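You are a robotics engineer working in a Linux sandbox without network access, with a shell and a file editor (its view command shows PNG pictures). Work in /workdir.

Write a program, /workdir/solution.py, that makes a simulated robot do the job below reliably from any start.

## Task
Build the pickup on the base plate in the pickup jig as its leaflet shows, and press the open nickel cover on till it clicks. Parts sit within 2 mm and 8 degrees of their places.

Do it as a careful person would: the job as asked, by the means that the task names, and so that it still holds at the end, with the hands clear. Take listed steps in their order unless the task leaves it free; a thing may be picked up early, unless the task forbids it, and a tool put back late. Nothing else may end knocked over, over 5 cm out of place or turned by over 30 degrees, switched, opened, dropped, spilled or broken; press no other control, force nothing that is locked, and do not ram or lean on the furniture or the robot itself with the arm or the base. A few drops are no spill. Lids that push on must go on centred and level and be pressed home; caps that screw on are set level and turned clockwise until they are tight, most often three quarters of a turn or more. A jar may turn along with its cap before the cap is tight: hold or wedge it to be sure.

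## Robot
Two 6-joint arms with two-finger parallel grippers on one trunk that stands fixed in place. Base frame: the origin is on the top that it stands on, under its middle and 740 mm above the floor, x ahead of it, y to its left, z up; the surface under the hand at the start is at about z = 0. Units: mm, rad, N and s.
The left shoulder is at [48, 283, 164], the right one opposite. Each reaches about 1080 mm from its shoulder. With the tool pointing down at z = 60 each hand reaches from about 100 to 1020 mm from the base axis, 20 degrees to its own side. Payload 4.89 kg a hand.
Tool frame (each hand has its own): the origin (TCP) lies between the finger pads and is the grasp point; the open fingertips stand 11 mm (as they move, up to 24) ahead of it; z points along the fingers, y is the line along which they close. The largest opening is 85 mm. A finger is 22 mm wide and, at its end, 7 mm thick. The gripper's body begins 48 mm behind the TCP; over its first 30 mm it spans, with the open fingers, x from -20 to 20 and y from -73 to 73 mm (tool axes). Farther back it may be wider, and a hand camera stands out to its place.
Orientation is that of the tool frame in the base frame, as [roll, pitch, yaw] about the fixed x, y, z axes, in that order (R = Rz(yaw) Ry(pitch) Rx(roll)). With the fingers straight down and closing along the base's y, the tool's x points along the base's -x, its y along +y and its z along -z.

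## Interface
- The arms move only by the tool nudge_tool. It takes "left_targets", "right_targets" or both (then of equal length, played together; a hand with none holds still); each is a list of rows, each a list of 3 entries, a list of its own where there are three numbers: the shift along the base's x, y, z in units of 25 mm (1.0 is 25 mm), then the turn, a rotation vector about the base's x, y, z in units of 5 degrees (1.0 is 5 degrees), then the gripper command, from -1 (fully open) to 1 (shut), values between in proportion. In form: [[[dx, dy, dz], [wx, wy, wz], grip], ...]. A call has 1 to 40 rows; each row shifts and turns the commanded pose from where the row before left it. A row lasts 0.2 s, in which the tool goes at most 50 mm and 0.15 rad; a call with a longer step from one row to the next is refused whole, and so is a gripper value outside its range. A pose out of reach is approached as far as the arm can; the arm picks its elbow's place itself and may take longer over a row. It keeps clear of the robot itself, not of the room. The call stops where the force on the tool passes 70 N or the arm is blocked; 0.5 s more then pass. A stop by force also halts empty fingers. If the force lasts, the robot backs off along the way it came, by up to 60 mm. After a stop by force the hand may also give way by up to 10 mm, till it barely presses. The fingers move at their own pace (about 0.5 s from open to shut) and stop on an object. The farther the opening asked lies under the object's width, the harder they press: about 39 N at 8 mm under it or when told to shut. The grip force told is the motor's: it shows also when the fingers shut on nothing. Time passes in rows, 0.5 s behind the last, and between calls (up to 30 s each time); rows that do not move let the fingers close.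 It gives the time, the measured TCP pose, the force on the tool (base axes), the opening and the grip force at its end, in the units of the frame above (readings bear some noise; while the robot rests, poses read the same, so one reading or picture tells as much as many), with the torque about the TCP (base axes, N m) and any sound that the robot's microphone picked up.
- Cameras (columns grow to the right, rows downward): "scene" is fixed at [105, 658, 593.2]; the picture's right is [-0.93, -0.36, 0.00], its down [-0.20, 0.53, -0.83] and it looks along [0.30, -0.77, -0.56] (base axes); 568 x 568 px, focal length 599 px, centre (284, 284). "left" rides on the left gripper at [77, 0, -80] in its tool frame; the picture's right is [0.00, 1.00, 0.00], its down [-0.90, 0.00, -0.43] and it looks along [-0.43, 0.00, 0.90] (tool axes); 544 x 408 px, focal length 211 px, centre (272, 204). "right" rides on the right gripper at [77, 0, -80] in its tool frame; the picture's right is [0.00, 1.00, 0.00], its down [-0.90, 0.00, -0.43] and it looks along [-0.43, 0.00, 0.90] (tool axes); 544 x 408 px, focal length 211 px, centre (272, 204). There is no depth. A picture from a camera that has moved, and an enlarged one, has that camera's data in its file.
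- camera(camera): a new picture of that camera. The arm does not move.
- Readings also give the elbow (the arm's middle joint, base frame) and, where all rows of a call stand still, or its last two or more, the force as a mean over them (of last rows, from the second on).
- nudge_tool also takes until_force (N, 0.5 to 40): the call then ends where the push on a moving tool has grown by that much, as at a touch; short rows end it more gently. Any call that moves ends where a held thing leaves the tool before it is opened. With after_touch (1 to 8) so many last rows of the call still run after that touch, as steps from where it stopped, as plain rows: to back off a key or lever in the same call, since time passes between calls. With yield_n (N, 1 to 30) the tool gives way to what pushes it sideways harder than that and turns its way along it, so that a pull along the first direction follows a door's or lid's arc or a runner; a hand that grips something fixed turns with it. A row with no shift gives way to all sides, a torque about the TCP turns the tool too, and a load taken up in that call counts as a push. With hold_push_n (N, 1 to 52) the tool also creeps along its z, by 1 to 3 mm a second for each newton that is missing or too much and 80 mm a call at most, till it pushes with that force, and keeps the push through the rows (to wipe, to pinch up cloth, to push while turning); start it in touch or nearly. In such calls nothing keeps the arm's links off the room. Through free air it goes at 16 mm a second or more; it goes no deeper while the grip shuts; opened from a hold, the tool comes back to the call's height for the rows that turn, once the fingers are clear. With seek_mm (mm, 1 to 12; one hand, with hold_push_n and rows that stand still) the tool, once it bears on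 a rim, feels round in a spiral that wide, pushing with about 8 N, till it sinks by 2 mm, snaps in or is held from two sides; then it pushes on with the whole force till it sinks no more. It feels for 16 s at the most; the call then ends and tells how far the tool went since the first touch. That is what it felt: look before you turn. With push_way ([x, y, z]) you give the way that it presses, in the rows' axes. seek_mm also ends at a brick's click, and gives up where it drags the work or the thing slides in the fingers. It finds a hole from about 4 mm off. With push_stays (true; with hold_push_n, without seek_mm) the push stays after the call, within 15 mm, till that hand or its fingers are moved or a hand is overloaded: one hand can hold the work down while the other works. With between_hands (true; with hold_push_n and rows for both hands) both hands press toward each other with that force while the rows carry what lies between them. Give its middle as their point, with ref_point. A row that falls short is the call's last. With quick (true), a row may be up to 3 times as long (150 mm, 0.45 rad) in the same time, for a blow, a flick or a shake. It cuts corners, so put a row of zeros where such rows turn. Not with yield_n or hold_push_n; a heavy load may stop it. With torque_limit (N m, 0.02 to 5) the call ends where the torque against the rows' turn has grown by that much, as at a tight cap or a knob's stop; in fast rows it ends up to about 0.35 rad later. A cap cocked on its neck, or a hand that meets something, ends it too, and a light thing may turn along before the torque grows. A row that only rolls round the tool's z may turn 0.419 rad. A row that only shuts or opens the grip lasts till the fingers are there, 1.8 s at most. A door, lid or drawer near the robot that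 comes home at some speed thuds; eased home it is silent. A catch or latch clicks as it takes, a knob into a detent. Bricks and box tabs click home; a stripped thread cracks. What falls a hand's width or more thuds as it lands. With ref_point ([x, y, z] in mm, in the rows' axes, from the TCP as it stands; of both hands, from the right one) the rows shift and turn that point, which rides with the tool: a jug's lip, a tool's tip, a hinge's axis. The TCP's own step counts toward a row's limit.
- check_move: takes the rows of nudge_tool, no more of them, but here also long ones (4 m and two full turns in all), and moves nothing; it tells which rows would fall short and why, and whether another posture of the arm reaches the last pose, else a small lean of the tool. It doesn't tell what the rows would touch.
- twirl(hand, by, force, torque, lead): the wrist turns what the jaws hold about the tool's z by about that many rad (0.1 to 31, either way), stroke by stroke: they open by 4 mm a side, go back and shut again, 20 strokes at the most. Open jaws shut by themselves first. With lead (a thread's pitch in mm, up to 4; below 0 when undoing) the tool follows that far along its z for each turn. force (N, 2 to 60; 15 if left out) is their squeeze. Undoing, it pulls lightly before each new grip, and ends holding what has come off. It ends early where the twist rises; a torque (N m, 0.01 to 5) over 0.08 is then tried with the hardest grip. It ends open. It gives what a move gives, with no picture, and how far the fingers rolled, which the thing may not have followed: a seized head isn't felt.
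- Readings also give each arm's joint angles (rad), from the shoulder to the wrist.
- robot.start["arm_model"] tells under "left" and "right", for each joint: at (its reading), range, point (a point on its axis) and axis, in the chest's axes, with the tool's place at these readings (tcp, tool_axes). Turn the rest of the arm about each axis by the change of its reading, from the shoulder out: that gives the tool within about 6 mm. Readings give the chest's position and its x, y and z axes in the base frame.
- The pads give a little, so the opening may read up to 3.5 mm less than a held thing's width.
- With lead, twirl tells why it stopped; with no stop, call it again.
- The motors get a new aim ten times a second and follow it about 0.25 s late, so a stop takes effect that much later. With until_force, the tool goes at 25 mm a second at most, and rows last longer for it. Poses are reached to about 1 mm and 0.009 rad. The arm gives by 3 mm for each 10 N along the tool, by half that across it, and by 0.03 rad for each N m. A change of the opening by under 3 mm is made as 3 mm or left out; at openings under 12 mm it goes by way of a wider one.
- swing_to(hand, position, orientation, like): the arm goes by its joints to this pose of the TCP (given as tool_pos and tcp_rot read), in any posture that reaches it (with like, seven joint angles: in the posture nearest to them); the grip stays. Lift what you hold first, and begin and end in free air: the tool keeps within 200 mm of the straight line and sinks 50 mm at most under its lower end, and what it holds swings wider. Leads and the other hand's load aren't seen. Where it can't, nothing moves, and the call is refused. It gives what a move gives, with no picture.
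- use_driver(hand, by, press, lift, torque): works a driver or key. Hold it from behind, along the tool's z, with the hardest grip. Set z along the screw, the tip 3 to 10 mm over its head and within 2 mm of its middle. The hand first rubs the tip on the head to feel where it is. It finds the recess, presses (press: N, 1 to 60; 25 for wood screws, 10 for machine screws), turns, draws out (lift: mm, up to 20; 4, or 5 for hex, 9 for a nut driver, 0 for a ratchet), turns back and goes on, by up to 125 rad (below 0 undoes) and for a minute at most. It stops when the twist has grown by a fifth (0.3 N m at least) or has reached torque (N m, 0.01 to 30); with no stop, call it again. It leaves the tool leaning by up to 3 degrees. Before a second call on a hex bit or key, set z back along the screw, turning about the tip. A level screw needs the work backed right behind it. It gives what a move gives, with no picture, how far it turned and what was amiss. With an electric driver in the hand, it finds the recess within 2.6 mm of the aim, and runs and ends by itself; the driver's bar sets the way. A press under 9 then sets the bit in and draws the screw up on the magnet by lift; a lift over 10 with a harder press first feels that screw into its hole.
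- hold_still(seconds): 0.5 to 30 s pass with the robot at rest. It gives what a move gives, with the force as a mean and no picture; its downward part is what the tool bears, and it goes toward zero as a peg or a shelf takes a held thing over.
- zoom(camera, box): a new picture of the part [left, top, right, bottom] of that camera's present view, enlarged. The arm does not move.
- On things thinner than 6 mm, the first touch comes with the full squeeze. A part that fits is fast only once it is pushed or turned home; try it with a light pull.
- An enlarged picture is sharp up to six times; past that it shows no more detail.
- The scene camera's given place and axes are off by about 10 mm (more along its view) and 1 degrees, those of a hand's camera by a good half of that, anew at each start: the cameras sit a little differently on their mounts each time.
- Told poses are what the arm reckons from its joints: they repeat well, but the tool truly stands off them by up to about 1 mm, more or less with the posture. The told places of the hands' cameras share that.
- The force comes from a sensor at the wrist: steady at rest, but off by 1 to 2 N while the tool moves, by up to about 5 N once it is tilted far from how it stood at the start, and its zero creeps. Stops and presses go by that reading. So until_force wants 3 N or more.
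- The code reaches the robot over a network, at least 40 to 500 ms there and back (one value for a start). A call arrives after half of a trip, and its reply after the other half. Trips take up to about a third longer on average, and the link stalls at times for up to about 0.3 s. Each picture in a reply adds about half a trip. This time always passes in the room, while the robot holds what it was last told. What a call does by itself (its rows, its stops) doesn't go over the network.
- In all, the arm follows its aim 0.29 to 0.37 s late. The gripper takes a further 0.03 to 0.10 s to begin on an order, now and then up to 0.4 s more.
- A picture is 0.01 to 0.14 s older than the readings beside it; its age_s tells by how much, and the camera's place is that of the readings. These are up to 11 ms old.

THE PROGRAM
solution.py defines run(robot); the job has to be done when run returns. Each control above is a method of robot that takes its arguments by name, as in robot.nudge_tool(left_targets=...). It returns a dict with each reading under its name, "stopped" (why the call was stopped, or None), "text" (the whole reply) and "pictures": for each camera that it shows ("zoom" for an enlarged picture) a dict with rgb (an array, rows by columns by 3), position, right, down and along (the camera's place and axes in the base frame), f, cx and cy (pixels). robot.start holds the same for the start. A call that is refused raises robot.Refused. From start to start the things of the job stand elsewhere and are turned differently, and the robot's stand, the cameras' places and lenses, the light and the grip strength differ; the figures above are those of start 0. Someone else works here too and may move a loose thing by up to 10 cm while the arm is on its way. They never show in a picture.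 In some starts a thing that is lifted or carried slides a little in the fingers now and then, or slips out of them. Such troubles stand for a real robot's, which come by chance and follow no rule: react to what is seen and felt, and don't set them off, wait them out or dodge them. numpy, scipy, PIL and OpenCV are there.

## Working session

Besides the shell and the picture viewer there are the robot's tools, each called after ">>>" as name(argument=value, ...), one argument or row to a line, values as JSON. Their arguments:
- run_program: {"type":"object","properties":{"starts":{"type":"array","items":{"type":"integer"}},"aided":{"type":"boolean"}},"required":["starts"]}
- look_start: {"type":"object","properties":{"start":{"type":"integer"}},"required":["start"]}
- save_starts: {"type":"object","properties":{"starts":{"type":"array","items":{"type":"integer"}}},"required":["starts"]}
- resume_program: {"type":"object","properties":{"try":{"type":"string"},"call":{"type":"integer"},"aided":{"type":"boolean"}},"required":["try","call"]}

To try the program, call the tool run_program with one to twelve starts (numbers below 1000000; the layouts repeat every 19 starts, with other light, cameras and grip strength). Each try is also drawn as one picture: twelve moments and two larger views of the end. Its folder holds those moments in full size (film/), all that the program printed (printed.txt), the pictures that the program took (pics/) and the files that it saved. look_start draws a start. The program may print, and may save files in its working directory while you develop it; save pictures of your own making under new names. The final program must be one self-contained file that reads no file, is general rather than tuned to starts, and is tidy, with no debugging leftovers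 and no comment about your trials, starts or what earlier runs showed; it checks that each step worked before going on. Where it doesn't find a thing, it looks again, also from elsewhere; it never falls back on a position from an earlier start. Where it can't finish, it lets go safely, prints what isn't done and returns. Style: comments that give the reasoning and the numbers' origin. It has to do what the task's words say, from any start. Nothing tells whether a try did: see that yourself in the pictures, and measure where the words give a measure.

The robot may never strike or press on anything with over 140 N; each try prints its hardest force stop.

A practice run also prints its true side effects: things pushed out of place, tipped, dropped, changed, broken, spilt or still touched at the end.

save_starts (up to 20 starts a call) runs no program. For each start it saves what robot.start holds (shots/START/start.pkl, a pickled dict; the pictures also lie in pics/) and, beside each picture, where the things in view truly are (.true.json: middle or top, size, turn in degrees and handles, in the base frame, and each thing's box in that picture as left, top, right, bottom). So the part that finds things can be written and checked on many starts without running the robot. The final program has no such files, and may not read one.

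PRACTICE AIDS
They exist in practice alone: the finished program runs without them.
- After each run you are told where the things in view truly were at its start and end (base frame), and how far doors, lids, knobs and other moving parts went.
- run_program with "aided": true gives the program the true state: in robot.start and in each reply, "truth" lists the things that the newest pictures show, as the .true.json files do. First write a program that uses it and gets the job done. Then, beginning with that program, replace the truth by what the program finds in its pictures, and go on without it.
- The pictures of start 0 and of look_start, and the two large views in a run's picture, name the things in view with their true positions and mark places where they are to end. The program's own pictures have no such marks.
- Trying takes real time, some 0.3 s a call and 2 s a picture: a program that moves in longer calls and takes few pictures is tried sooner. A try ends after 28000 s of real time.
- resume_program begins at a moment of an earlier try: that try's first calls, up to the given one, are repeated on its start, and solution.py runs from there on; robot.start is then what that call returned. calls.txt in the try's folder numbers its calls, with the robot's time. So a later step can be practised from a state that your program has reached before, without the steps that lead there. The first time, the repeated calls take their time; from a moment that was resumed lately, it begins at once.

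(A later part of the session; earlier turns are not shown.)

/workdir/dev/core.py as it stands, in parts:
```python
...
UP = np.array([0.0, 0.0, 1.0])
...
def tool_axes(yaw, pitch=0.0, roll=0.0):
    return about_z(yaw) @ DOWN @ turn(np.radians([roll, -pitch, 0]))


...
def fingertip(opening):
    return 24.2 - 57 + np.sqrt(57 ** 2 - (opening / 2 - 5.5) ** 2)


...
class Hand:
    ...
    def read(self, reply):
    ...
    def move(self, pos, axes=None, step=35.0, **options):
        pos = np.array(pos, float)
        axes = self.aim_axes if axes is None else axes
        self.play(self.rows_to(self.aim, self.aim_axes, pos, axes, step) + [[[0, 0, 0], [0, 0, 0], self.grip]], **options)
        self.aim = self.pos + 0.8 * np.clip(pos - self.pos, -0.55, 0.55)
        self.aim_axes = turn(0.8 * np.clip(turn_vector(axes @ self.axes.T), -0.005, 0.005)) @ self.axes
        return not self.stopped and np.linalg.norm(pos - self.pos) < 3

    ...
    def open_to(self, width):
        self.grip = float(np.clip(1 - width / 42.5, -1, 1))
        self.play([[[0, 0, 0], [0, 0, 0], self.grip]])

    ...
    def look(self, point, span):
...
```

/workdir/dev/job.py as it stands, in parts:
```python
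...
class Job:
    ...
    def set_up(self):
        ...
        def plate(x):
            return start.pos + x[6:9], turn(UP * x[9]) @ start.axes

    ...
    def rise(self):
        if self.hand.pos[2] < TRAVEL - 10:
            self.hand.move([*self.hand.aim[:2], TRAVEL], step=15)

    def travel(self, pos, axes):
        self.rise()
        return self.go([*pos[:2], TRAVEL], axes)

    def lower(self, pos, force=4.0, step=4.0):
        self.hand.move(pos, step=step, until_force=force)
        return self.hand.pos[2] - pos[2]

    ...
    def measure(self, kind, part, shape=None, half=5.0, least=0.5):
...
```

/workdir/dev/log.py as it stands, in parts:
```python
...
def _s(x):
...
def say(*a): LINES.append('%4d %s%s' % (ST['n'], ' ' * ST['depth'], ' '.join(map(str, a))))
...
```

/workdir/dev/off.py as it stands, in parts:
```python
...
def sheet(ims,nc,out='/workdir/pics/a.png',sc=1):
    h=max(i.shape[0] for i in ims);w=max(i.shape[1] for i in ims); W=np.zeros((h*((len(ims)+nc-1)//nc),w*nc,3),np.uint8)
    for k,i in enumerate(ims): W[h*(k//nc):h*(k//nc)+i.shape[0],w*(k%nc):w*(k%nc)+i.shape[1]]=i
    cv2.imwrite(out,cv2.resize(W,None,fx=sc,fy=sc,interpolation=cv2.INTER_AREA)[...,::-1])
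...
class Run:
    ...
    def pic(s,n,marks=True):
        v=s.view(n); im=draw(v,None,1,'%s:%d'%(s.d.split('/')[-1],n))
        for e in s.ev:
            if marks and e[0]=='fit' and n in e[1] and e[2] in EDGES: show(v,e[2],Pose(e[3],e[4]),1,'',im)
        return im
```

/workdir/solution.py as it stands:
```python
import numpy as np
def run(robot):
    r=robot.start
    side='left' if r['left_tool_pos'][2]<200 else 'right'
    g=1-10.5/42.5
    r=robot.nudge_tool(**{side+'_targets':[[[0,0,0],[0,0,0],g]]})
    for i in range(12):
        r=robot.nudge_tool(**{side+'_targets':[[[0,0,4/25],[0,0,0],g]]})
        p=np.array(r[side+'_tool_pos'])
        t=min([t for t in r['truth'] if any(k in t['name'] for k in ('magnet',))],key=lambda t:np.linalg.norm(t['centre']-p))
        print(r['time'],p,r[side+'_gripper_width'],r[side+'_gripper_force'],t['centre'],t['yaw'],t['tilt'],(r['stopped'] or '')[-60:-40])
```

View /workdir/start0/pics/000_scene.png

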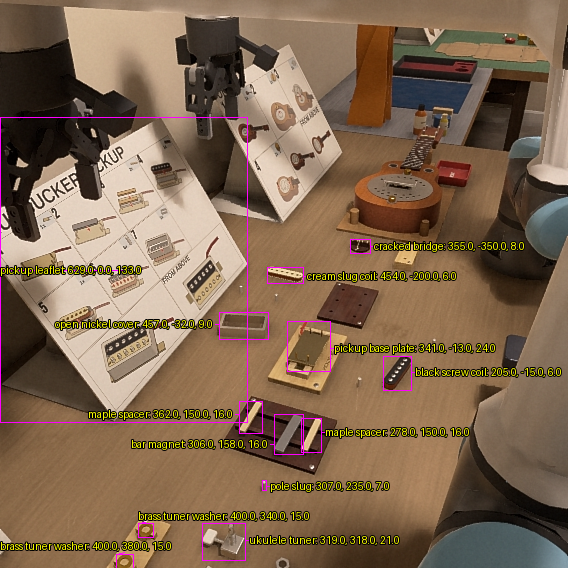

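```bash
cd /workdir; ls runs/018_start4 runs/018_start4/film | head -40; cat runs/018_start4/log.txt | cut -c1-170 | head -120
```

```text
runs/018_start4:
calls.txt
ev.pkl
film
film.png
log.txt
pics
printed.txt
solution.py

runs/018_start4/film:
00_0s.png
01_29s.png
02_72s.png
03_95s.png
04_124s.png
05_183s.png
06_232s.png
07_327s.png
08_407s.png
09_506s.png
10_698s.png
11_741s.png
   5 find_jig [] -> P(338.00 106.00 26.00 y-0.0 t0.0 s0.80)
  35 calibrate [] -> True
  35 > install [magnet [0 0 4] 3] t=61
  35  > survey [] t=61
  55  candidates [magnet] -> [P(317.20 250.49 17.80 y-0.0 t0.0 s0.97) P(264.20 263.49 17.80 y-0.0 t0.0 s0.72) P(264.20 237.49 17.80 y-0.0 t0.0 s0.69) P(341.20 160.49 3.80
  57   match magnet d[0.50 0.00 0.00] s0.98
  57  confirm [magnet P(317.20 250.49 17.80 y-0.0 t0.0 s0.97)] -> [P(317.70 250.49 17.80 y-0.0 t0.0 s0.98) V57]
  57  > take [magnet P(317.70 250.49 17.80 y-0.0 t0.0 s0.98) V57 0.00] t=103
  60   open_to [21.50] -> None at [317.40 250.90 95.20] F [-0.40 0.00 0.50] w 21.1 
  61   match magnet d[0.00 0.60 0.00] s0.99 fit P(317.85 251.04 17.80 y0.1 t0.0 s0.98)
  62   lower [[317.70 250.49 50.99]] -> -0.19 at [317.20 250.80 50.80] F [0.00 0.30 -0.30] w 21.1 
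  63   match magnet d[0.00 0.60 0.00] s0.98 fit P(317.91 250.88 17.80 y0.0 t0.0 s0.93)
  65   lower [[317.91 250.88 38.39]] -> 0.01 at [317.20 251.30 38.40] F [0.20 0.60 0.20] w 21.1 
  66   open_to [3.50] -> None at [317.20 251.30 38.40] F [-0.10 0.40 0.40] w 12.5 
  67  > put [magnet [0 0 4] 3 False] t=123
  71   > check_hold [] t=130
  72    match magnet d[-1.20 -0.30 0.00] s0.92 fit P(332.71 130.76 48.59 y-179.8 t0.1 s0.77)
  73   match plate d[0.00 0.30 0.00] s0.71 fit P(333.29 100.81 25.80 y0.0 t0.0 s0.68)
  77    lower [[334.33 101.24 47.91] 6 0.70] -> 2.69 at [334.10 100.90 50.60] F [-1.00 -0.10 0.30] w 12.5 STOP
  77   press [magnet 50.41 3] -> True
  78  open_to [20.50] -> None at [334.10 101.00 50.60] F [-1.10 0.10 0.30] w 20.4 
  79  > inspect [magnet [0 0 4]] t=143
  81   match magnet d[0.30 0.00 0.00] s0.90 fit P(333.57 100.87 29.80 y-0.1 t0.0 s0.77)
  81  inspect  -> P(333.57 100.87 29.80 y-0.1 t0.0 s0.77)
  81 > install [spacer [-12.60 0 4] 11 -10.00] t=145
  81  candidates [spacer] -> [P(358.20 249.49 17.80 y4.0 t0.0 s0.95) P(275.20 250.49 17.80 y-0.0 t0.0 s0.95) P(549.20 -87.51 3.80 y84.0 t0.0 s0.72) P(549.20 331.49 17.80 
  84   match spacer d[0.00 0.50 0.00] s0.98
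  84  confirm [spacer P(358.20 249.49 17.80 y4.0 t0.0 s0.95)] -> [P(358.20 249.99 17.80 y4.0 t0.0 s0.98) V84]
  84  > take [spacer P(358.20 249.99 17.80 y4.0 t0.0 s0.98) V84 -10.00] t=158
  87   open_to [63.00] -> None at [348.30 249.20 95.10] F [-0.50 0.30 -0.10] w 63.6 
  88   match spacer d[-0.30 -0.30 0.00] s0.99 fit P(358.05 249.78 17.80 y3.9 t0.0 s1.00)
  89   lower [[348.22 249.29 46.99]] -> 0.11 at [348.10 249.50 47.10] F [-1.10 0.20 0.20] w 63.6 
  90   match spacer d[0.00 -0.60 0.00] s0.99 fit P(358.16 249.52 17.80 y3.9 t0.0 s1.00)
  92   lower [[348.18 248.84 33.39]] -> 0.51 at [348.40 248.70 33.90] F [-0.10 0.20 -0.10] w 63.6 
  93   open_to [45.00] -> None at [348.40 248.70 33.90] F [-0.10 -0.10 -0.30] w 54.0 
  94  > put [spacer [-12.60 0 4] 11 False] t=176
  98   > check_hold [] t=183
  99    match spacer d[0.00 0.00 0.00] s0.85 fit P(350.49 101.21 57.46 y0.0 t0.4 s0.75)
 100   match plate d[0.00 -0.30 0.00] s0.90 fit P(333.38 100.54 25.80 y0.0 t0.0 s0.90)
 104    lower [[310.87 100.26 43.37] 6 0.70] -> 3.03 at [310.90 100.70 46.40] F [-0.80 -0.10 1.00] w 54.0 STOP
 104   press [spacer 45.87 11] -> True
 105  open_to [59.50] -> None at [311.00 100.80 46.40] F [-0.70 0.00 0.20] w 60.0 
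 106  > inspect [spacer [-12.60 0 4]] t=200
 108   match spacer d[0.30 -0.30 0.00] s0.99 fit P(321.02 100.31 29.80 y0.1 t0.0 s1.00)
 108  inspect  -> P(321.02 100.31 29.80 y0.1 t0.0 s1.00)
 108 > install [spacer [12.60 0 4] 11 10.00] t=202
 111   match spacer d[0.50 0.00 0.00] s1.00
 111  confirm [spacer P(275.20 250.49 17.80 y-0.0 t0.0 s0.95)] -> [P(275.70 250.49 17.80 y-0.0 t0.0 s1.00) V111]
 111  > take [spacer P(275.70 250.49 17.80 y-0.0 t0.0 s1.00) V111 10.00] t=206
 114   open_to [63.00] -> None at [285.60 250.20 95.20] F [-0.70 0.20 -0.60] w 62.9 
 115   match spacer d[0.30 0.30 0.00] s1.00 fit P(276.07 250.71 17.80 y-0.0 t0.0 s1.00)
 116   lower [[285.70 250.49 46.99]] -> 0.21 at [285.80 250.40 47.20] F [-1.00 0.00 0.40] w 62.9 
 117   match spacer d[0.30 0.00 0.00] s0.99 fit P(276.08 250.50 17.80 y-0.1 t0.0 s1.00)
 119   lower [[286.08 250.49 33.39]] -> 0.41 at [286.00 250.70 33.80] F [-0.60 0.20 0.60] w 62.9 
 120   open_to [45.00] -> None at [286.10 250.70 34.30] F [0.10 0.00 1.40] w 54.0 
 121  > put [spacer [12.60 0 4] 11 False] t=225
 125   > check_hold [] t=232
 126    match spacer d[0.30 -0.30 0.00] s0.96 fit P(376.64 99.86 56.71 y0.2 t0.1 s0.82)
 127   match plate d[0.00 0.90 0.00] s0.85 fit P(333.60 101.15 25.80 y-0.1 t0.0 s0.88)
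 133    lower [[356.82 101.08 43.77] 6 0.70] -> 2.03 at [357.20 101.30 45.80] F [-1.10 0.30 4.60] w 54.0 
 133   press [spacer 46.27 11] -> True
 134  open_to [59.50] -> None at [357.20 101.30 46.00] F [-0.90 0.50 -0.10] w 60.0 
 135  > inspect [spacer [12.60 0 4]] t=252
 137   match spacer d[0.00 0.00 0.00] s0.99 fit P(346.03 101.13 29.80 y0.0 t0.0 s1.00)
 137  inspect  -> P(346.03 101.13 29.80 y0.0 t0.0 s1.00)
 137 > install [black coil [9 0 15] 7] t=253
 137  candidates [black coil] -> [P(412.20 -41.51 10.80 y-40.0 t0.0 s0.96) P(206.20 -6.51 10.80 y-4.0 t0.0 s0.90)]
 140   match black coil d[0.50 0.00 0.00] s0.98
 140  confirm [black coil P(412.20 -41.51 10.80 y-40.0 t0.0 s0.96)] -> None
 142   match black coil d[-0.50 0.00 0.00] s0.91
 142  confirm [black coil P(206.20 -6.51 10.80 y-4.0 t0.0 s0.90)] -> [P(205.70 -6.51 10.80 y-4.0 t0.0 s0.91) V142]
 142  > take [black coil P(205.70 -6.51 10.80 y-4.0 t0.0 s0.91) V142 0.00] t=265
 145   open_to [77.00] -> None at [205.50 -6.80 95.40] F [-0.70 0.50 -0.30] w 76.8 
 146   match black coil d[0.60 -0.30 0.00] s0.96 fit P(206.40 -6.93 10.80 y-4.9 t0.0 s1.00)
 147   lower [[205.70 -6.51 36.64]] -> -0.14 at [205.50 -6.50 36.50] F [-0.80 0.40 -0.30] w 76.8 
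 148   match black coil d[0.90 0.00 0.00] s0.93 fit P(206.47 -6.51 10.80 y-5.0 t0.0 s0.97)
 150   lower [[206.47 -6.51 18.64]] -> -0.34 at [206.50 -7.00 18.30] F [-0.90 -0.30 -0.50] w 76.8 
 151   open_to [59.00] -> None at [206.50 -7.00 18.70] F [-0.80 0.00 -0.10] w 67.7 
 152  > put [black coil [9 0 15] 7 False] t=285
 156   > check_hold [] t=292
 157    match black coil d[0.60 0.00 0.00] s0.83 fit P(372.65 101.26 63.54 y-0.4 t0.6 s0.87)
 158   match plate d[0.00 -0.60 0.00] s0.92 fit P(333.62 100.67 25.80 y-0.2 t0.0 s0.91)
 164    lower [[342.75 101.15 45.95] 6 0.70] -> 10.95 at [342.80 101.40 56.90] F [-0.60 -0.20 0.70] w 67.7 STOP
 164   press [black coil 48.45 7] -> False
 166   > check_hold [] t=308
 167    match black coil d[0.90 0.00 0.00] s0.84 fit P(374.08 100.02 63.51 y-0.3 t0.6 s0.91)
 168   match plate d[-0.30 0.00 0.00] s0.91 fit P(333.53 100.75 25.80 y-0.1 t0.0 s0.93)
 173    lower [[341.31 100.61 46.19] 6 0.70] -> 3.41 at [341.70 100.60 49.60] F [-0.20 -0.10 1.10] w 67.7 STOP
 173   press [black coil 48.69 7] -> True
 174  open_to [75.70] -> None at [341.70 100.50 49.60] F [-0.50 0.20 -0.20] w 76.3 
 175  > inspect [black coil [9 0 15]] t=325
 177   match black coil d[0.60 -0.30 0.00] s0.93 fit P(343.37 100.24 40.80 y0.0 t0.0 s0.92)
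 177  inspect  -> P(343.37 100.24 40.80 y0.0 t0.0 s0.92)
 177 > install [cream coil [-9 0 15] 7] t=326
 177  candidates [cream coil] -> [P(412.20 -41.51 10.80 y-40.0 t0.0 s0.96) P(206.20 -6.51 10.80 y-4.0 t0.0 s0.88)]
 179   match cream coil d[0.00 0.50 0.00] s0.98
 179  confirm [cream coil P(412.20 -41.51 10.80 y-40.0 t0.0 s0.96)] -> [P(412.20 -41.01 10.80 y-40.0 t0.0 s0.98) V179]
 179  > take [cream coil P(412.20 -41.01 10.80 y-40.0 t0.0 s0.98) V179 0.00] t=333
 182   open_to [77.00] -> None at [412.10 -41.10 95.40] F [-0.50 0.60 -0.30] w 76.3 
 183   match cream coil d[0.60 -0.60 0.00] s0.98 fit P(412.70 -41.68 10.80 y-40.2 t0.0 s1.00)
 184   lower [[412.20 -41.01 36.64]] -> -0.04 at [411.80 -40.90 36.60] F [-0.80 -0.20 -0.20] w 76.3 
 185   match cream coil d[0.60 -0.90 0.00] s0.99 fit P(412.81 -41.99 10.80 y-40.3 t0.0 s0.99)
 187   lower [[412.81 -41.99 18.64]] -> -0.14 at [412.60 -41.70 18.50] F [-0.40 0.30 -0.40] w 76.3 
 188   open_to [59.00] -> None at [412.60 -41.70 18.80] F [-0.70 -0.10 0.00] w 67.7 
 189  > put [cream coil [-9 0 15] 7 True] t=353
 193   > check_hold [] t=360
 194    match cream coil d[0.00 0.30 0.00] s0.93 fit P(354.04 100.80 63.99 y-0.6 t0.4 s0.95)
 195   match plate's free half d[0.90 0.00 0.00] s0.91 fit P(334.41 100.79 25.80 y-0.0 t0.0 s0.77)
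 198    lower [[325.18 100.64 46.01] 6 0.70] -> 2.39 at [325.10 100.70 48.40] F [-0.80 0.20 1.00] w 67.7 STOP
 198   press [cream coil 48.51 7] -> True
 199  open_to [75.70] -> None at [325.10 100.60 48.30] F [-0.90 0.00 0.10] w 76.3 
 200  > inspect [cream coil [-9 0 15]] t=374
 202   match cream coil d[-0.60 -0.30 0.00] s0.98 fit P(325.05 100.51 40.80 y-0.1 t0.0 s0.94)
 202  inspect  -> P(325.05 100.51 40.80 y-0.1 t0.0 s0.94)
 202 > install [slug [0 -25.00 3] 11 6.00] t=376
 202  candidates [slug] -> [P(403.20 -52.51 13.80 y-0.0 t0.0 s0.92) P(415.70 -37.51 13.80 y-0.0 t0.0 s0.92) P(396.20 -60.51 13.80 y-0.0 t0.0 s0.92) P(428.70 -22.51 13.80 
 205   match slug d[4.75 -3.00 0.00] s0.12
 205  confirm [slug P(403.20 -52.51 13.80 y-0.0 t0.0 s0.92)] -> None
 208   match slug d[-6.00 4.50 0.00] s0.14
 208  confirm [slug P(415.70 -37.51 13.80 y-0.0 t0.0 s0.92)] -> None
```

```bash
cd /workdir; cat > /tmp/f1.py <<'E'
exec(open('/workdir/dev/off.py').read())
ims=[]
for d in ['018_start4','018_start9']:
    R=Run(d)
    L=[]
    for n,m in R.meta.items():
        if m['tool'] is None: continue
        v=None
        pos,axes,w=m['tool']
        if abs(pos[2]-95)<2 and m['f']>400: L.append((n,round(w),round(m['f'])))
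    print(d,L)
    for n,w,f in [l for l in L if l[1]<16][:1]+[l for l in L if 18<l[1]<25][:1]:
        ims.append(R.pic(n,False))
sheet(ims,2)
E
python /tmp/f1.py
```

```text
018_start4 [(61, 21, 849), (88, 64, 871), (115, 63, 829), (146, 77, 884), (183, 76, 885), (221, 13, 1268), (247, 13, 1268), (273, 13, 1268), (303, 13, 1268), (330, 13, 1268), (369, 13, 1268), (394, 82, 854)]
018_start9 [(61, 21, 857), (89, 63, 874), (117, 63, 831), (148, 77, 890), (176, 76, 888), (205, 14, 1268), (231, 13, 1268), (257, 13, 1268), (284, 13, 1268), (312, 13, 1268), (338, 13, 1268), (363, 82, 862)]
```

View /workdir/pics/a.png

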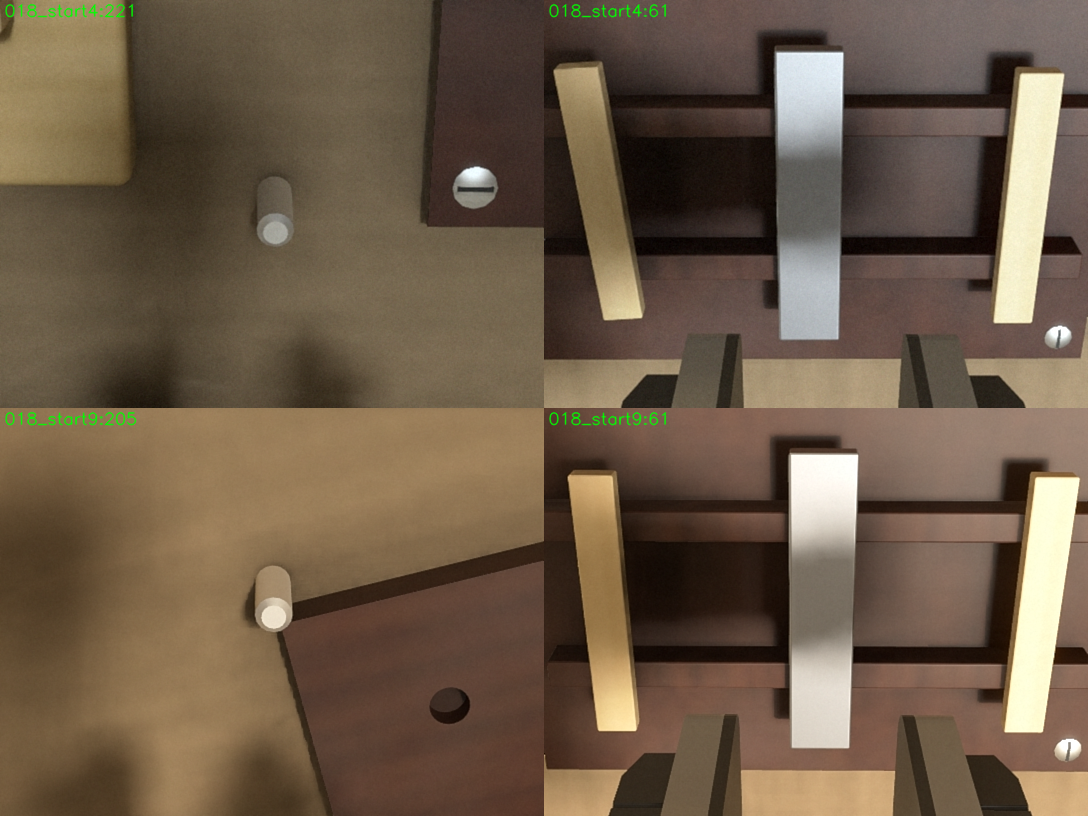

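```bash
cd /workdir; cat > /tmp/exp.py <<'E'

def build(self, to_do):
    self.set_up()
    h = self.hand
    say('CAL', _s(self.plate))
    axes = tool_axes(0)
    self.travel(self.plate.pos, axes)
    for w, span in ((85, 130), (50, 90), (20, 60), (0, 60)):
        h.open_to(w)
        v = h.look(h.pos + h.axes @ [5, 0, fingertip(w) - 8], span)
    self.measure("plate", self.plate)
    for k in range(2):
        h.move(self.plate.pos + UP * 30, step=15)
        self.lower(self.plate.pos + UP * 19, 4, 0.7)
        say('TOUCH', h.pos, h.force, self.plate.pos)
        r = h.robot.hold_still(seconds=0.5); h.read(r)
        say('TOUCH2', h.pos, h.force)
    self.rise()
Job.build = build
E
cat dev/core.py dev/vis.py dev/job.py dev/log.py /tmp/exp.py > solution.py; python -c "import solution"
```

```text
(no output)
```

>>> run_program(
  starts=[1,8,11,12,13,14,15,16,17,18],
  aided=true,
)

```text
start 1: the program ran to its end; ended at 77 s after 54 calls; force stops 0; side effects: none; picture: runs/021_start1/film.png
truly, at the start (base frame, mm): bar magnet middle [329.0, 648.0, 16.0], turned -97.0 degrees; maple spacer middle [278.0, 650.0, 16.0], turned -90.0 degrees; maple spacer middle [362.0, 650.0, 16.0], turned -90.0 degrees; cream slug coil middle [296.0, 742.0, 6.0], turned -109.0 degrees; black screw coil middle [236.0, 492.0, 6.0], turned 24.0 degrees; open nickel cover middle [401.0, 746.0, 9.0], turned -169.0 degrees; brass thumb screw middle [320.0, 53.0, 62.0], turned -90.0 degrees; cover plate middle [320.0, -20.0, 66.0], turned -90.0 degrees; resonator leaflet middle [629.0, -100.0, 133.0], turned -90.0 degrees; tuner nut middle [250.0, 918.0, 3.0], turned -90.0 degrees; tuner nut middle [250.0, 968.0, 3.0], turned -90.0 degrees; tuner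 nut middle [250.0, 868.0, 3.0], turned -90.0 degrees; brass thumb screw middle [320.0, -93.0, 62.0], turned -90.0 degrees; ukulele tuner middle [319.0, 918.0, 21.0], turned -90.0 degrees; ukulele tuner middle [319.0, 968.0, 21.0], turned -90.0 degrees; ukulele tuner middle [319.0, 868.0, 21.0], turned -90.0 degrees
truly, at the end (base frame, mm): bar magnet middle [329.0, 648.0, 16.0], turned -97.0 degrees; maple spacer middle [278.0, 650.0, 16.0], turned -90.0 degrees; maple spacer middle [362.0, 650.0, 16.0], turned -90.0 degrees; cream slug coil middle [296.0, 742.0, 6.0], turned -109.0 degrees; black screw coil middle [236.0, 492.0, 6.0], turned 24.0 degrees; open nickel cover middle [401.0, 746.0, 9.0], turned -169.0 degrees; pickup base plate middle [341.0, 487.0, 24.0], turned -90.0 degrees; pickup leaflet middle [621.0, 516.0, 133.0], turned -89.0 degrees; ukulele tuner middle [319.0, 818.0, 21.0], turned -90.0 degrees; tuner nut middle [250.0, 818.0, 3.0], turned -90.0 degrees; brass tuner washer middle [400.0, 840.0, 15.0], turned -90.0 degrees; cracked bridge middle [355.0, 150.0, 8.0], turned -90.0 degrees; ukulele tuner middle [319.0, 868.0, 21.0], turned -90.0 degrees; brass tuner washer middle [400.0, 880.0, 15.0], turned -90.0 degrees; brass tuner washer middle [400.0, 920.0, 15.0], turned -90.0 degrees; brass thumb screw middle [320.0, 53.0, 62.0], turned -90.0 degrees
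 calls 54 t 77.2 retries 0

start 8: the program ran to its end; ended at 75 s after 54 calls; force stops 0; side effects: none; picture: runs/021_start8/film.png
truly, at the start (base frame, mm): bar magnet middle [307.0, 52.0, 16.0], turned -90.0 degrees; maple spacer middle [278.0, 50.0, 16.0], turned -90.0 degrees; maple spacer middle [362.0, 50.0, 16.0], turned -90.0 degrees; cream slug coil middle [460.0, -30.0, 6.0], turned 147.0 degrees; black screw coil middle [473.0, -241.0, 6.0], turned -133.0 degrees; pole slug middle [373.0, 2.0, 6.0], turned -61.0 degrees; pole slug middle [402.0, 13.0, 7.0], turned 135.0 degrees; pole slug middle [389.0, -200.0, 7.0], turned 69.0 degrees; open nickel cover middle [446.0, -113.0, 9.0], turned 67.0 degrees; pickup leaflet middle [629.0, -100.0, 133.0], turned -90.0 degrees; cracked bridge middle [355.0, -450.0, 8.0], turned -90.0 degrees; brass tuner washer middle [400.0, 240.0, 15.0], turned -90.0 degrees; pickup base plate middle [341.0, -113.0, 24.0], turned -90.0 degrees; brass thumb screw middle [320.0, -547.0, 62.0], turned -90.0 degrees; brass tuner washer middle [400.0, 280.0, 15.0], turned -90.0 degrees; brass tuner washer middle [400.0, 320.0, 15.0], turned -90.0 degrees
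truly, at the end (base frame, mm): bar magnet middle [307.0, 52.0, 16.0], turned -90.0 degrees; maple spacer middle [278.0, 50.0, 16.0], turned -90.0 degrees; maple spacer middle [362.0, 50.0, 16.0], turned -90.0 degrees; cream slug coil middle [460.0, -30.0, 6.0], turned 147.0 degrees; black screw coil middle [473.0, -241.0, 6.0], turned -133.0 degrees; open nickel cover middle [446.0, -113.0, 9.0], turned 67.0 degrees; pickup base plate middle [341.0, -113.0, 24.0], turned -90.0 degrees; pickup leaflet middle [629.0, -100.0, 133.0], turned -90.0 degrees; ukulele tuner middle [319.0, 218.0, 21.0], turned -90.0 degrees; cracked bridge middle [355.0, -450.0, 8.0], turned -90.0 degrees; ukulele tuner middle [319.0, 268.0, 21.0], turned -90.0 degrees; brass tuner washer middle [400.0, 280.0, 15.0], turned -90.0 degrees; ukulele tuner middle [319.0, 318.0, 21.0], turned -90.0 degrees; tuner nut middle [250.0, 318.0, 3.0], turned -90.0 degrees; brass thumb screw middle [320.0, -547.0, 62.0], turned -90.0 degrees
 calls 54 t 74.9 retries 0

start 11: the program ran to its end; ended at 72 s after 54 calls; force stops 0; side effects: none; picture: runs/021_start11/film.png
truly, at the start (base frame, mm): bar magnet middle [313.0, 156.0, 16.0], turned -87.0 degrees; maple spacer middle [278.0, 150.0, 16.0], turned -90.0 degrees; maple spacer middle [362.0, 150.0, 16.0], turned -90.0 degrees; cream slug coil middle [503.0, 1.0, 6.0], turned 92.0 degrees; black screw coil middle [214.0, -184.0, 6.0], turned -157.0 degrees; pole slug middle [445.0, -75.0, 7.0], turned -87.0 degrees; pole slug middle [405.0, -69.0, 7.0], turned -49.0 degrees; open nickel cover middle [234.0, 20.0, 9.0], turned 80.0 degrees; pickup leaflet middle [629.0, 0.0, 133.0], turned -90.0 degrees;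 white bone nut middle [465.0, 475.0, 5.0], turned -90.0 degrees; tuner leaflet middle [629.0, 610.0, 133.0], turned -90.0 degrees; brass tuner washer middle [400.0, 460.0, 15.0], turned -90.0 degrees; cracked bridge middle [355.0, -350.0, 8.0], turned -90.0 degrees; brass thumb screw middle [320.0, -447.0, 62.0], turned -90.0 degrees; pickup base plate middle [341.0, -13.0, 24.0], turned -90.0 degrees; cover plate middle [320.0, -520.0, 66.0], turned -90.0 degrees
truly, at the end (base frame, mm): bar magnet middle [313.0, 156.0, 16.0], turned -87.0 degrees; maple spacer middle [278.0, 150.0, 16.0], turned -90.0 degrees; maple spacer middle [362.0, 150.0, 16.0], turned -90.0 degrees; cream slug coil middle [503.0, 1.0, 6.0], turned 92.0 degrees; black screw coil middle [214.0, -184.0, 6.0], turned -157.0 degrees; pole slug middle [454.0, -200.0, 7.0], turned 57.0 degrees; pole slug middle [397.0, -135.0, 7.0], turned 82.0 degrees; pole slug middle [445.0, -75.0, 7.0], turned -87.0 degrees; pole slug middle [405.0, -69.0, 7.0], turned -49.0 degrees; open nickel cover middle [234.0, 20.0, 9.0], turned 80.0 degrees; pickup base plate middle [341.0, -13.0, 24.0], turned -90.0 degrees; pickup leaflet middle [629.0, 0.0, 133.0], turned -90.0 degrees; ukulele tuner middle [319.0, 318.0, 21.0], turned -90.0 degrees; tuner nut middle [250.0, 318.0, 3.0], turned -90.0 degrees; brass tuner washer middle [400.0, 340.0, 15.0], turned -90.0 degrees; cracked bridge middle [355.0, -350.0, 8.0], turned -90.0 degrees
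 calls 54 t 71.8 retries 0

start 12: the program ran to its end; ended at 78 s after 54 calls; force stops 0; side effects: none; picture: runs/021_start12/film.png
truly, at the start (base frame, mm): bar magnet middle [312.0, 141.0, 16.0], turned -90.0 degrees; maple spacer middle [278.0, 150.0, 16.0], turned -90.0 degrees; maple spacer middle [341.0, 150.0, 16.0], turned -88.0 degrees; cream slug coil middle [230.0, 173.0, 6.0], turned 78.0 degrees; black screw coil middle [184.0, 65.0, 6.0], turned 148.0 degrees; pole slug middle [505.0, -160.0, 7.0], turned -142.0 degrees; open nickel cover middle [447.0, 183.0, 9.0], turned 115.0 degrees; resonator leaflet middle [629.0, -600.0, 133.0], turned -90.0 degrees; tuner leaflet middle [628.0, 610.0, 133.0], turned -90.0 degrees; white bone nut middle [465.0, 475.0, 5.0], turned -90.0 degrees; pickup leaflet middle [629.0, 0.0, 133.0], turned -90.0 degrees; cracked bridge middle [355.0, -350.0, 8.0], turned -90.0 degrees; brass thumb screw middle [320.0, -447.0, 62.0], turned -90.0 degrees; cover plate middle [320.0, -520.0, 66.0], turned -90.0 degrees
truly, at the end (base frame, mm): bar magnet middle [312.0, 141.0, 16.0], turned -90.0 degrees; maple spacer middle [278.0, 150.0, 16.0], turned -90.0 degrees; maple spacer middle [341.0, 150.0, 16.0], turned -88.0 degrees; cream slug coil middle [230.0, 173.0, 6.0], turned 78.0 degrees; black screw coil middle [184.0, 65.0, 6.0], turned 148.0 degrees; pole slug middle [449.0, -265.0, 7.0], turned -28.0 degrees; pole slug middle [414.0, 32.0, 7.0], turned 62.0 degrees; pole slug middle [260.0, -124.0, 7.0], turned -9.0 degrees; pole slug middle [505.0, -160.0, 7.0], turned -142.0 degrees; open nickel cover middle [447.0, 183.0, 9.0], turned 115.0 degrees; pickup base plate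 middle [341.0, -13.0, 24.0], turned -90.0 degrees; pickup leaflet middle [629.0, 0.0, 133.0], turned -90.0 degrees; ukulele tuner middle [319.0, 318.0, 21.0], turned -90.0 degrees; tuner nut middle [250.0, 318.0, 3.0], turned -90.0 degrees; brass tuner washer middle [400.0, 340.0, 15.0], turned -90.0 degrees; cracked bridge middle [355.0, -350.0, 8.0], turned -90.0 degrees
 calls 54 t 78.2 retries 0

start 13: the program ran to its end; ended at 72 s after 54 calls; force stops 0; side effects: none; picture: runs/021_start13/film.png
truly, at the start (base frame, mm): bar magnet middle [310.0, 42.0, 16.0], turned -94.0 degrees; maple spacer middle [278.0, 50.0, 16.0], turned -90.0 degrees; maple spacer middle [362.0, 50.0, 16.0], turned -90.0 degrees; cream slug coil middle [440.0, -26.0, 6.0], turned -123.0 degrees; black screw coil middle [199.0, -197.0, 6.0], turned 85.0 degrees; pole slug middle [423.0, -199.0, 7.0], turned -180.0 degrees; pole slug middle [429.0, 97.0, 7.0], turned -114.0 degrees; pole slug middle [401.0, -106.0, 7.0], turned 96.0 degrees; pole slug middle [238.0, -179.0, 7.0], turned 41.0 degrees; pole slug middle [493.0, 53.0, 7.0], turned -53.0 degrees; pole slug middle [394.0, -30.0, 7.0], turned 11.0 degrees; open nickel cover middle [436.0, -266.0, 9.0], turned 98.0 degrees; pickup leaflet middle [629.0, -100.0, 133.0], turned -90.0 degrees; brass tuner washer middle [400.0, 240.0, 15.0], turned -90.0 degrees; brass tuner washer middle [400.0, 280.0, 15.0], turned -90.0 degrees; brass tuner washer middle [400.0, 320.0, 15.0], turned -90.0 degrees
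truly, at the end (base frame, mm): bar magnet middle [310.0, 42.0, 16.0], turned -94.0 degrees; maple spacer middle [278.0, 50.0, 16.0], turned -90.0 degrees; maple spacer middle [362.0, 50.0, 16.0], turned -90.0 degrees; cream slug coil middle [440.0, -26.0, 6.0], turned -123.0 degrees; black screw coil middle [199.0, -197.0, 6.0], turned 85.0 degrees; pole slug middle [429.0, 97.0, 7.0], turned -114.0 degrees; pole slug middle [401.0, -106.0, 7.0], turned 96.0 degrees; pole slug middle [238.0, -179.0, 7.0], turned 41.0 degrees; pole slug middle [493.0, 53.0, 7.0], turned -53.0 degrees; pole slug middle [394.0, -30.0, 7.0], turned 11.0 degrees; open nickel cover middle [436.0, -266.0, 9.0], turned 98.0 degrees; pickup base plate middle [341.0, -113.0, 24.0], turned -90.0 degrees; pickup leaflet middle [629.0, -100.0, 133.0], turned -90.0 degrees; ukulele tuner middle [319.0, 218.0, 21.0], turned -90.0 degrees; tuner nut middle [250.0, 218.0, 3.0], turned -90.0 degrees; brass tuner washer middle [400.0, 240.0, 15.0], turned -90.0 degrees
 calls 54 t 72.1 retries 0

start 14: the program ran to its end; ended at 92 s after 54 calls; force stops 0; side effects: none; picture: runs/021_start14/film.png
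truly, at the start (base frame, mm): bar magnet middle [313.0, 152.0, 16.0], turned -79.0 degrees; maple spacer middle [278.0, 150.0, 16.0], turned -90.0 degrees; maple spacer middle [362.0, 150.0, 16.0], turned -90.0 degrees; cream slug coil middle [251.0, -110.0, 6.0], turned 62.0 degrees; black screw coil middle [185.0, 97.0, 6.0], turned -173.0 degrees; pole slug middle [403.0, -213.0, 7.0], turned -161.0 degrees; open nickel cover middle [473.0, -242.0, 9.0], turned -76.0 degrees; pickup leaflet middle [613.0, 88.0, 133.0], turned -85.0 degrees; resonator leaflet middle [629.0, -600.0, 133.0], turned -90.0 degrees; pickup base plate middle [341.0, -13.0, 24.0], turned -90.0 degrees; brass thumb screw middle [320.0, -447.0, 62.0], turned -90.0 degrees; cover plate middle [320.0, -520.0, 66.0], turned -90.0 degrees; cracked bridge middle [355.0, -350.0, 8.0], turned -90.0 degrees; resonator ukulele middle [320.0, -677.0, 39.0], turned -90.0 degrees
truly, at the end (base frame, mm): bar magnet middle [313.0, 152.0, 16.0], turned -79.0 degrees; maple spacer middle [278.0, 150.0, 16.0], turned -90.0 degrees; maple spacer middle [362.0, 150.0, 16.0], turned -90.0 degrees; cream slug coil middle [251.0, -110.0, 6.0], turned 62.0 degrees; black screw coil middle [185.0, 97.0, 6.0], turned -173.0 degrees; open nickel cover middle [473.0, -242.0, 9.0], turned -76.0 degrees; pickup base plate middle [341.0, -13.0, 24.0], turned -90.0 degrees; pickup leaflet middle [613.0, 88.0, 133.0], turned -85.0 degrees; ukulele tuner middle [319.0, 318.0, 21.0], turned -90.0 degrees; tuner nut middle [250.0, 318.0, 3.0], turned -90.0 degrees; brass tuner washer middle [400.0, 340.0, 15.0], turned -90.0 degrees; cracked bridge middle [355.0, -350.0, 8.0], turned -90.0 degrees; ukulele tuner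 middle [319.0, 368.0, 21.0], turned -90.0 degrees; tuner nut middle [250.0, 368.0, 3.0], turned -90.0 degrees; brass tuner washer middle [400.0, 380.0, 15.0], turned -90.0 degrees; ukulele tuner middle [319.0, 418.0, 21.0], turned -90.0 degrees
 calls 54 t 92.3 retries 0

start 15: the program ran to its end; ended at 76 s after 54 calls; force stops 0; side effects: none; picture: runs/021_start15/film.png
truly, at the start (base frame, mm): bar magnet middle [322.0, 155.0, 16.0], turned -90.0 degrees; maple spacer middle [278.0, 150.0, 16.0], turned -90.0 degrees; maple spacer middle [362.0, 150.0, 16.0], turned -90.0 degrees; cream slug coil middle [405.0, 27.0, 6.0], turned -83.0 degrees; black screw coil middle [328.0, -263.0, 6.0], turned 146.0 degrees; pole slug middle [390.0, -80.0, 7.0], turned 90.0 degrees; open nickel cover middle [449.0, -63.0, 9.0], turned 41.0 degrees; pickup leaflet middle [624.0, -86.0, 133.0], turned -91.0 degrees; brass tuner washer middle [400.0, 340.0, 15.0], turned -90.0 degrees; brass tuner washer middle [400.0, 380.0, 15.0], turned -90.0 degrees; cracked bridge middle [355.0, -350.0, 8.0], turned -90.0 degrees; pickup base plate middle [341.0, -13.0, 24.0], turned -90.0 degrees; brass tuner washer middle [400.0, 420.0, 15.0], turned -90.0 degrees; white bone nut middle [465.0, 475.0, 5.0], turned -90.0 degrees; brass tuner washer middle [400.0, 460.0, 15.0], turned -90.0 degrees; ukulele tuner middle [319.0, 318.0, 21.0], turned -90.0 degrees
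truly, at the end (base frame, mm): bar magnet middle [322.0, 155.0, 16.0], turned -90.0 degrees; maple spacer middle [278.0, 150.0, 16.0], turned -90.0 degrees; maple spacer middle [362.0, 150.0, 16.0], turned -90.0 degrees; cream slug coil middle [405.0, 27.0, 6.0], turned -83.0 degrees; black screw coil middle [328.0, -263.0, 6.0], turned 146.0 degrees; pole slug middle [390.0, -80.0, 7.0], turned 90.0 degrees; pole slug middle [259.0, -114.0, 7.0], turned -82.0 degrees; pole slug middle [269.0, -76.0, 7.0], turned -82.0 degrees; pole slug middle [391.0, -154.0, 7.0], turned 27.0 degrees; pole slug middle [275.0, 34.0, 7.0], turned 26.0 degrees; pole slug middle [233.0, 62.0, 7.0], turned 19.0 degrees; open nickel cover middle [449.0, -63.0, 9.0], turned 41.0 degrees; pickup base plate middle [341.0, -13.0, 24.0], turned -90.0 degrees; pickup leaflet middle [624.0, -86.0, 133.0], turned -91.0 degrees; ukulele tuner middle [319.0, 318.0, 21.0], turned -90.0 degrees; tuner nut middle [250.0, 318.0, 3.0], turned -90.0 degrees
 calls 54 t 75.9 retries 0

start 16: the program ran to its end; ended at 76 s after 54 calls; force stops 0; side effects: none; picture: runs/021_start16/film.png
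truly, at the start (base frame, mm): bar magnet middle [322.0, 155.0, 16.0], turned -86.0 degrees; maple spacer middle [278.0, 150.0, 16.0], turned -90.0 degrees; maple spacer middle [362.0, 150.0, 16.0], turned -90.0 degrees; cream slug coil middle [233.0, 83.0, 6.0], turned 91.0 degrees; black screw coil middle [216.0, -101.0, 6.0], turned 44.0 degrees; pole slug middle [461.0, 109.0, 7.0], turned -17.0 degrees; open nickel cover middle [438.0, 58.0, 9.0], turned 171.0 degrees; tuner leaflet middle [629.0, 610.0, 133.0], turned -90.0 degrees; pickup leaflet middle [629.0, 0.0, 133.0], turned -90.0 degrees; white bone nut middle [465.0, 475.0, 5.0], turned -90.0 degrees; brass tuner washer middle [400.0, 420.0, 15.0], turned -90.0 degrees; brass tuner washer middle [400.0, 380.0, 15.0], turned -90.0 degrees; pickup base plate middle [341.0, -13.0, 24.0], turned -90.0 degrees; ukulele neck middle [445.0, 712.0, 11.0], turned -90.0 degrees; ukulele tuner middle [319.0, 468.0, 21.0], turned -90.0 degrees; ukulele tuner middle [319.0, 418.0, 21.0], turned -90.0 degrees
truly, at the end (base frame, mm): bar magnet middle [322.0, 155.0, 16.0], turned -86.0 degrees; maple spacer middle [278.0, 150.0, 16.0], turned -90.0 degrees; maple spacer middle [362.0, 150.0, 16.0], turned -90.0 degrees; cream slug coil middle [233.0, 83.0, 6.0], turned 91.0 degrees; black screw coil middle [216.0, -101.0, 6.0], turned 44.0 degrees; pole slug middle [461.0, 109.0, 7.0], turned -17.0 degrees; pole slug middle [439.0, 172.0, 7.0], turned 179.0 degrees; pole slug middle [423.0, -123.0, 7.0], turned -95.0 degrees; pole slug middle [253.0, -23.0, 7.0], turned -143.0 degrees; open nickel cover middle [438.0, 58.0, 9.0], turned 171.0 degrees; pickup base plate middle [341.0, -13.0, 24.0], turned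 -90.0 degrees; pickup leaflet middle [629.0, 0.0, 133.0], turned -90.0 degrees; ukulele tuner middle [319.0, 318.0, 21.0], turned -90.0 degrees; tuner nut middle [250.0, 318.0, 3.0], turned -90.0 degrees; cracked bridge middle [355.0, -350.0, 8.0], turned -90.0 degrees; ukulele tuner middle [319.0, 368.0, 21.0], turned -90.0 degrees
 calls 54 t 76.3 retries 0

start 17: the program ran to its end; ended at 75 s after 54 calls; force stops 0; side effects: none; picture: runs/021_start17/film.png
truly, at the start (base frame, mm): bar magnet middle [260.0, 104.0, 16.0], turned -90.0 degrees; maple spacer middle [229.0, 100.0, 16.0], turned -89.0 degrees; maple spacer middle [312.0, 100.0, 16.0], turned -90.0 degrees; cream slug coil middle [382.0, 25.0, 6.0], turned 91.0 degrees; black screw coil middle [397.0, -122.0, 6.0], turned -66.0 degrees; pole slug middle [419.0, -35.0, 7.0], turned 166.0 degrees; open nickel cover middle [144.0, 23.0, 9.0], turned 62.0 degrees; pickup leaflet middle [568.0, -47.0, 133.0], turned -88.0 degrees; brass tuner washer middle [350.0, 290.0, 15.0], turned -90.0 degrees; brass tuner washer middle [350.0, 330.0, 15.0], turned -90.0 degrees; brass tuner washer middle [350.0, 370.0, 15.0], turned -90.0 degrees; white bone nut middle [415.0, 425.0, 5.0], turned -90.0 degrees; brass tuner washer middle [350.0, 410.0, 15.0], turned -90.0 degrees; tuner leaflet middle [579.0, 560.0, 133.0], turned -90.0 degrees; pickup base plate middle [291.0, -63.0, 24.0], turned -90.0 degrees; ukulele tuner middle [269.0, 268.0, 21.0], turned -90.0 degrees
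truly, at the end (base frame, mm): bar magnet middle [260.0, 104.0, 16.0], turned -90.0 degrees; maple spacer middle [229.0, 100.0, 16.0], turned -89.0 degrees; maple spacer middle [312.0, 100.0, 16.0], turned -90.0 degrees; cream slug coil middle [382.0, 25.0, 6.0], turned 91.0 degrees; black screw coil middle [397.0, -122.0, 6.0], turned -66.0 degrees; open nickel cover middle [144.0, 23.0, 9.0], turned 62.0 degrees; pickup base plate middle [291.0, -63.0, 24.0], turned -90.0 degrees; pickup leaflet middle [568.0, -47.0, 133.0], turned -88.0 degrees; ukulele tuner middle [269.0, 268.0, 21.0], turned -90.0 degrees; tuner nut middle [200.0, 268.0, 3.0], turned -90.0 degrees; brass tuner washer middle [350.0, 290.0, 15.0], turned -90.0 degrees; cracked bridge middle [305.0, -400.0, 8.0], turned -90.0 degrees; ukulele tuner middle [269.0, 318.0, 21.0], turned -90.0 degrees; tuner nut middle [200.0, 318.0, 3.0], turned -90.0 degrees; brass tuner washer middle [350.0, 330.0, 15.0], turned -90.0 degrees; ukulele tuner middle [269.0, 368.0, 21.0], turned -90.0 degrees
 calls 54 t 75.1 retries 0

start 18: the program ran to its end; ended at 94 s after 54 calls; force stops 0; side effects: none; picture: runs/021_start18/film.png
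truly, at the start (base frame, mm): bar magnet middle [327.0, 47.0, 16.0], turned -79.0 degrees; maple spacer middle [279.0, 52.0, 16.0], turned -89.0 degrees; maple spacer middle [362.0, 50.0, 16.0], turned -90.0 degrees; cream slug coil middle [478.0, -16.0, 6.0], turned -151.0 degrees; black screw coil middle [241.0, -98.0, 6.0], turned 21.0 degrees; pole slug middle [406.0, -78.0, 7.0], turned 116.0 degrees; pole slug middle [400.0, -23.0, 7.0], turned -73.0 degrees; pole slug middle [400.0, -211.0, 7.0], turned -148.0 degrees; open nickel cover middle [488.0, -145.0, 9.0], turned -78.0 degrees; pickup leaflet middle [629.0, -100.0, 133.0], turned -90.0 degrees; brass tuner washer middle [400.0, 240.0, 15.0], turned -90.0 degrees; brass tuner washer middle [400.0, 280.0, 15.0], turned -90.0 degrees; brass tuner washer middle [400.0, 320.0, 15.0], turned -90.0 degrees; resonator leaflet middle [629.0, -700.0, 133.0], turned -90.0 degrees; ukulele tuner middle [319.0, 218.0, 21.0], turned -90.0 degrees; white bone nut middle [465.0, 375.0, 5.0], turned -90.0 degrees
truly, at the end (base frame, mm): bar magnet middle [327.0, 47.0, 16.0], turned -79.0 degrees; maple spacer middle [279.0, 52.0, 16.0], turned -89.0 degrees; maple spacer middle [362.0, 50.0, 16.0], turned -90.0 degrees; cream slug coil middle [478.0, -16.0, 6.0], turned -151.0 degrees; black screw coil middle [241.0, -98.0, 6.0], turned 21.0 degrees; open nickel cover middle [488.0, -145.0, 9.0], turned -78.0 degrees; pickup base plate middle [341.0, -113.0, 24.0], turned -90.0 degrees; pickup leaflet middle [629.0, -100.0, 133.0], turned -90.0 degrees; ukulele tuner middle [319.0, 218.0, 21.0], turned -90.0 degrees; tuner nut middle [250.0, 218.0, 3.0], turned -90.0 degrees; cracked bridge middle [355.0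, -450.0, 8.0], turned -90.0 degrees; ukulele tuner middle [319.0, 268.0, 21.0], turned -90.0 degrees; tuner nut middle [250.0, 268.0, 3.0], turned -90.0 degrees; ukulele tuner middle [319.0, 318.0, 21.0], turned -90.0 degrees; brass tuner washer middle [400.0, 320.0, 15.0], turned -90.0 degrees; tuner nut middle [250.0, 318.0, 3.0], turned -90.0 degrees
 calls 54 t 93.5 retries 0
```

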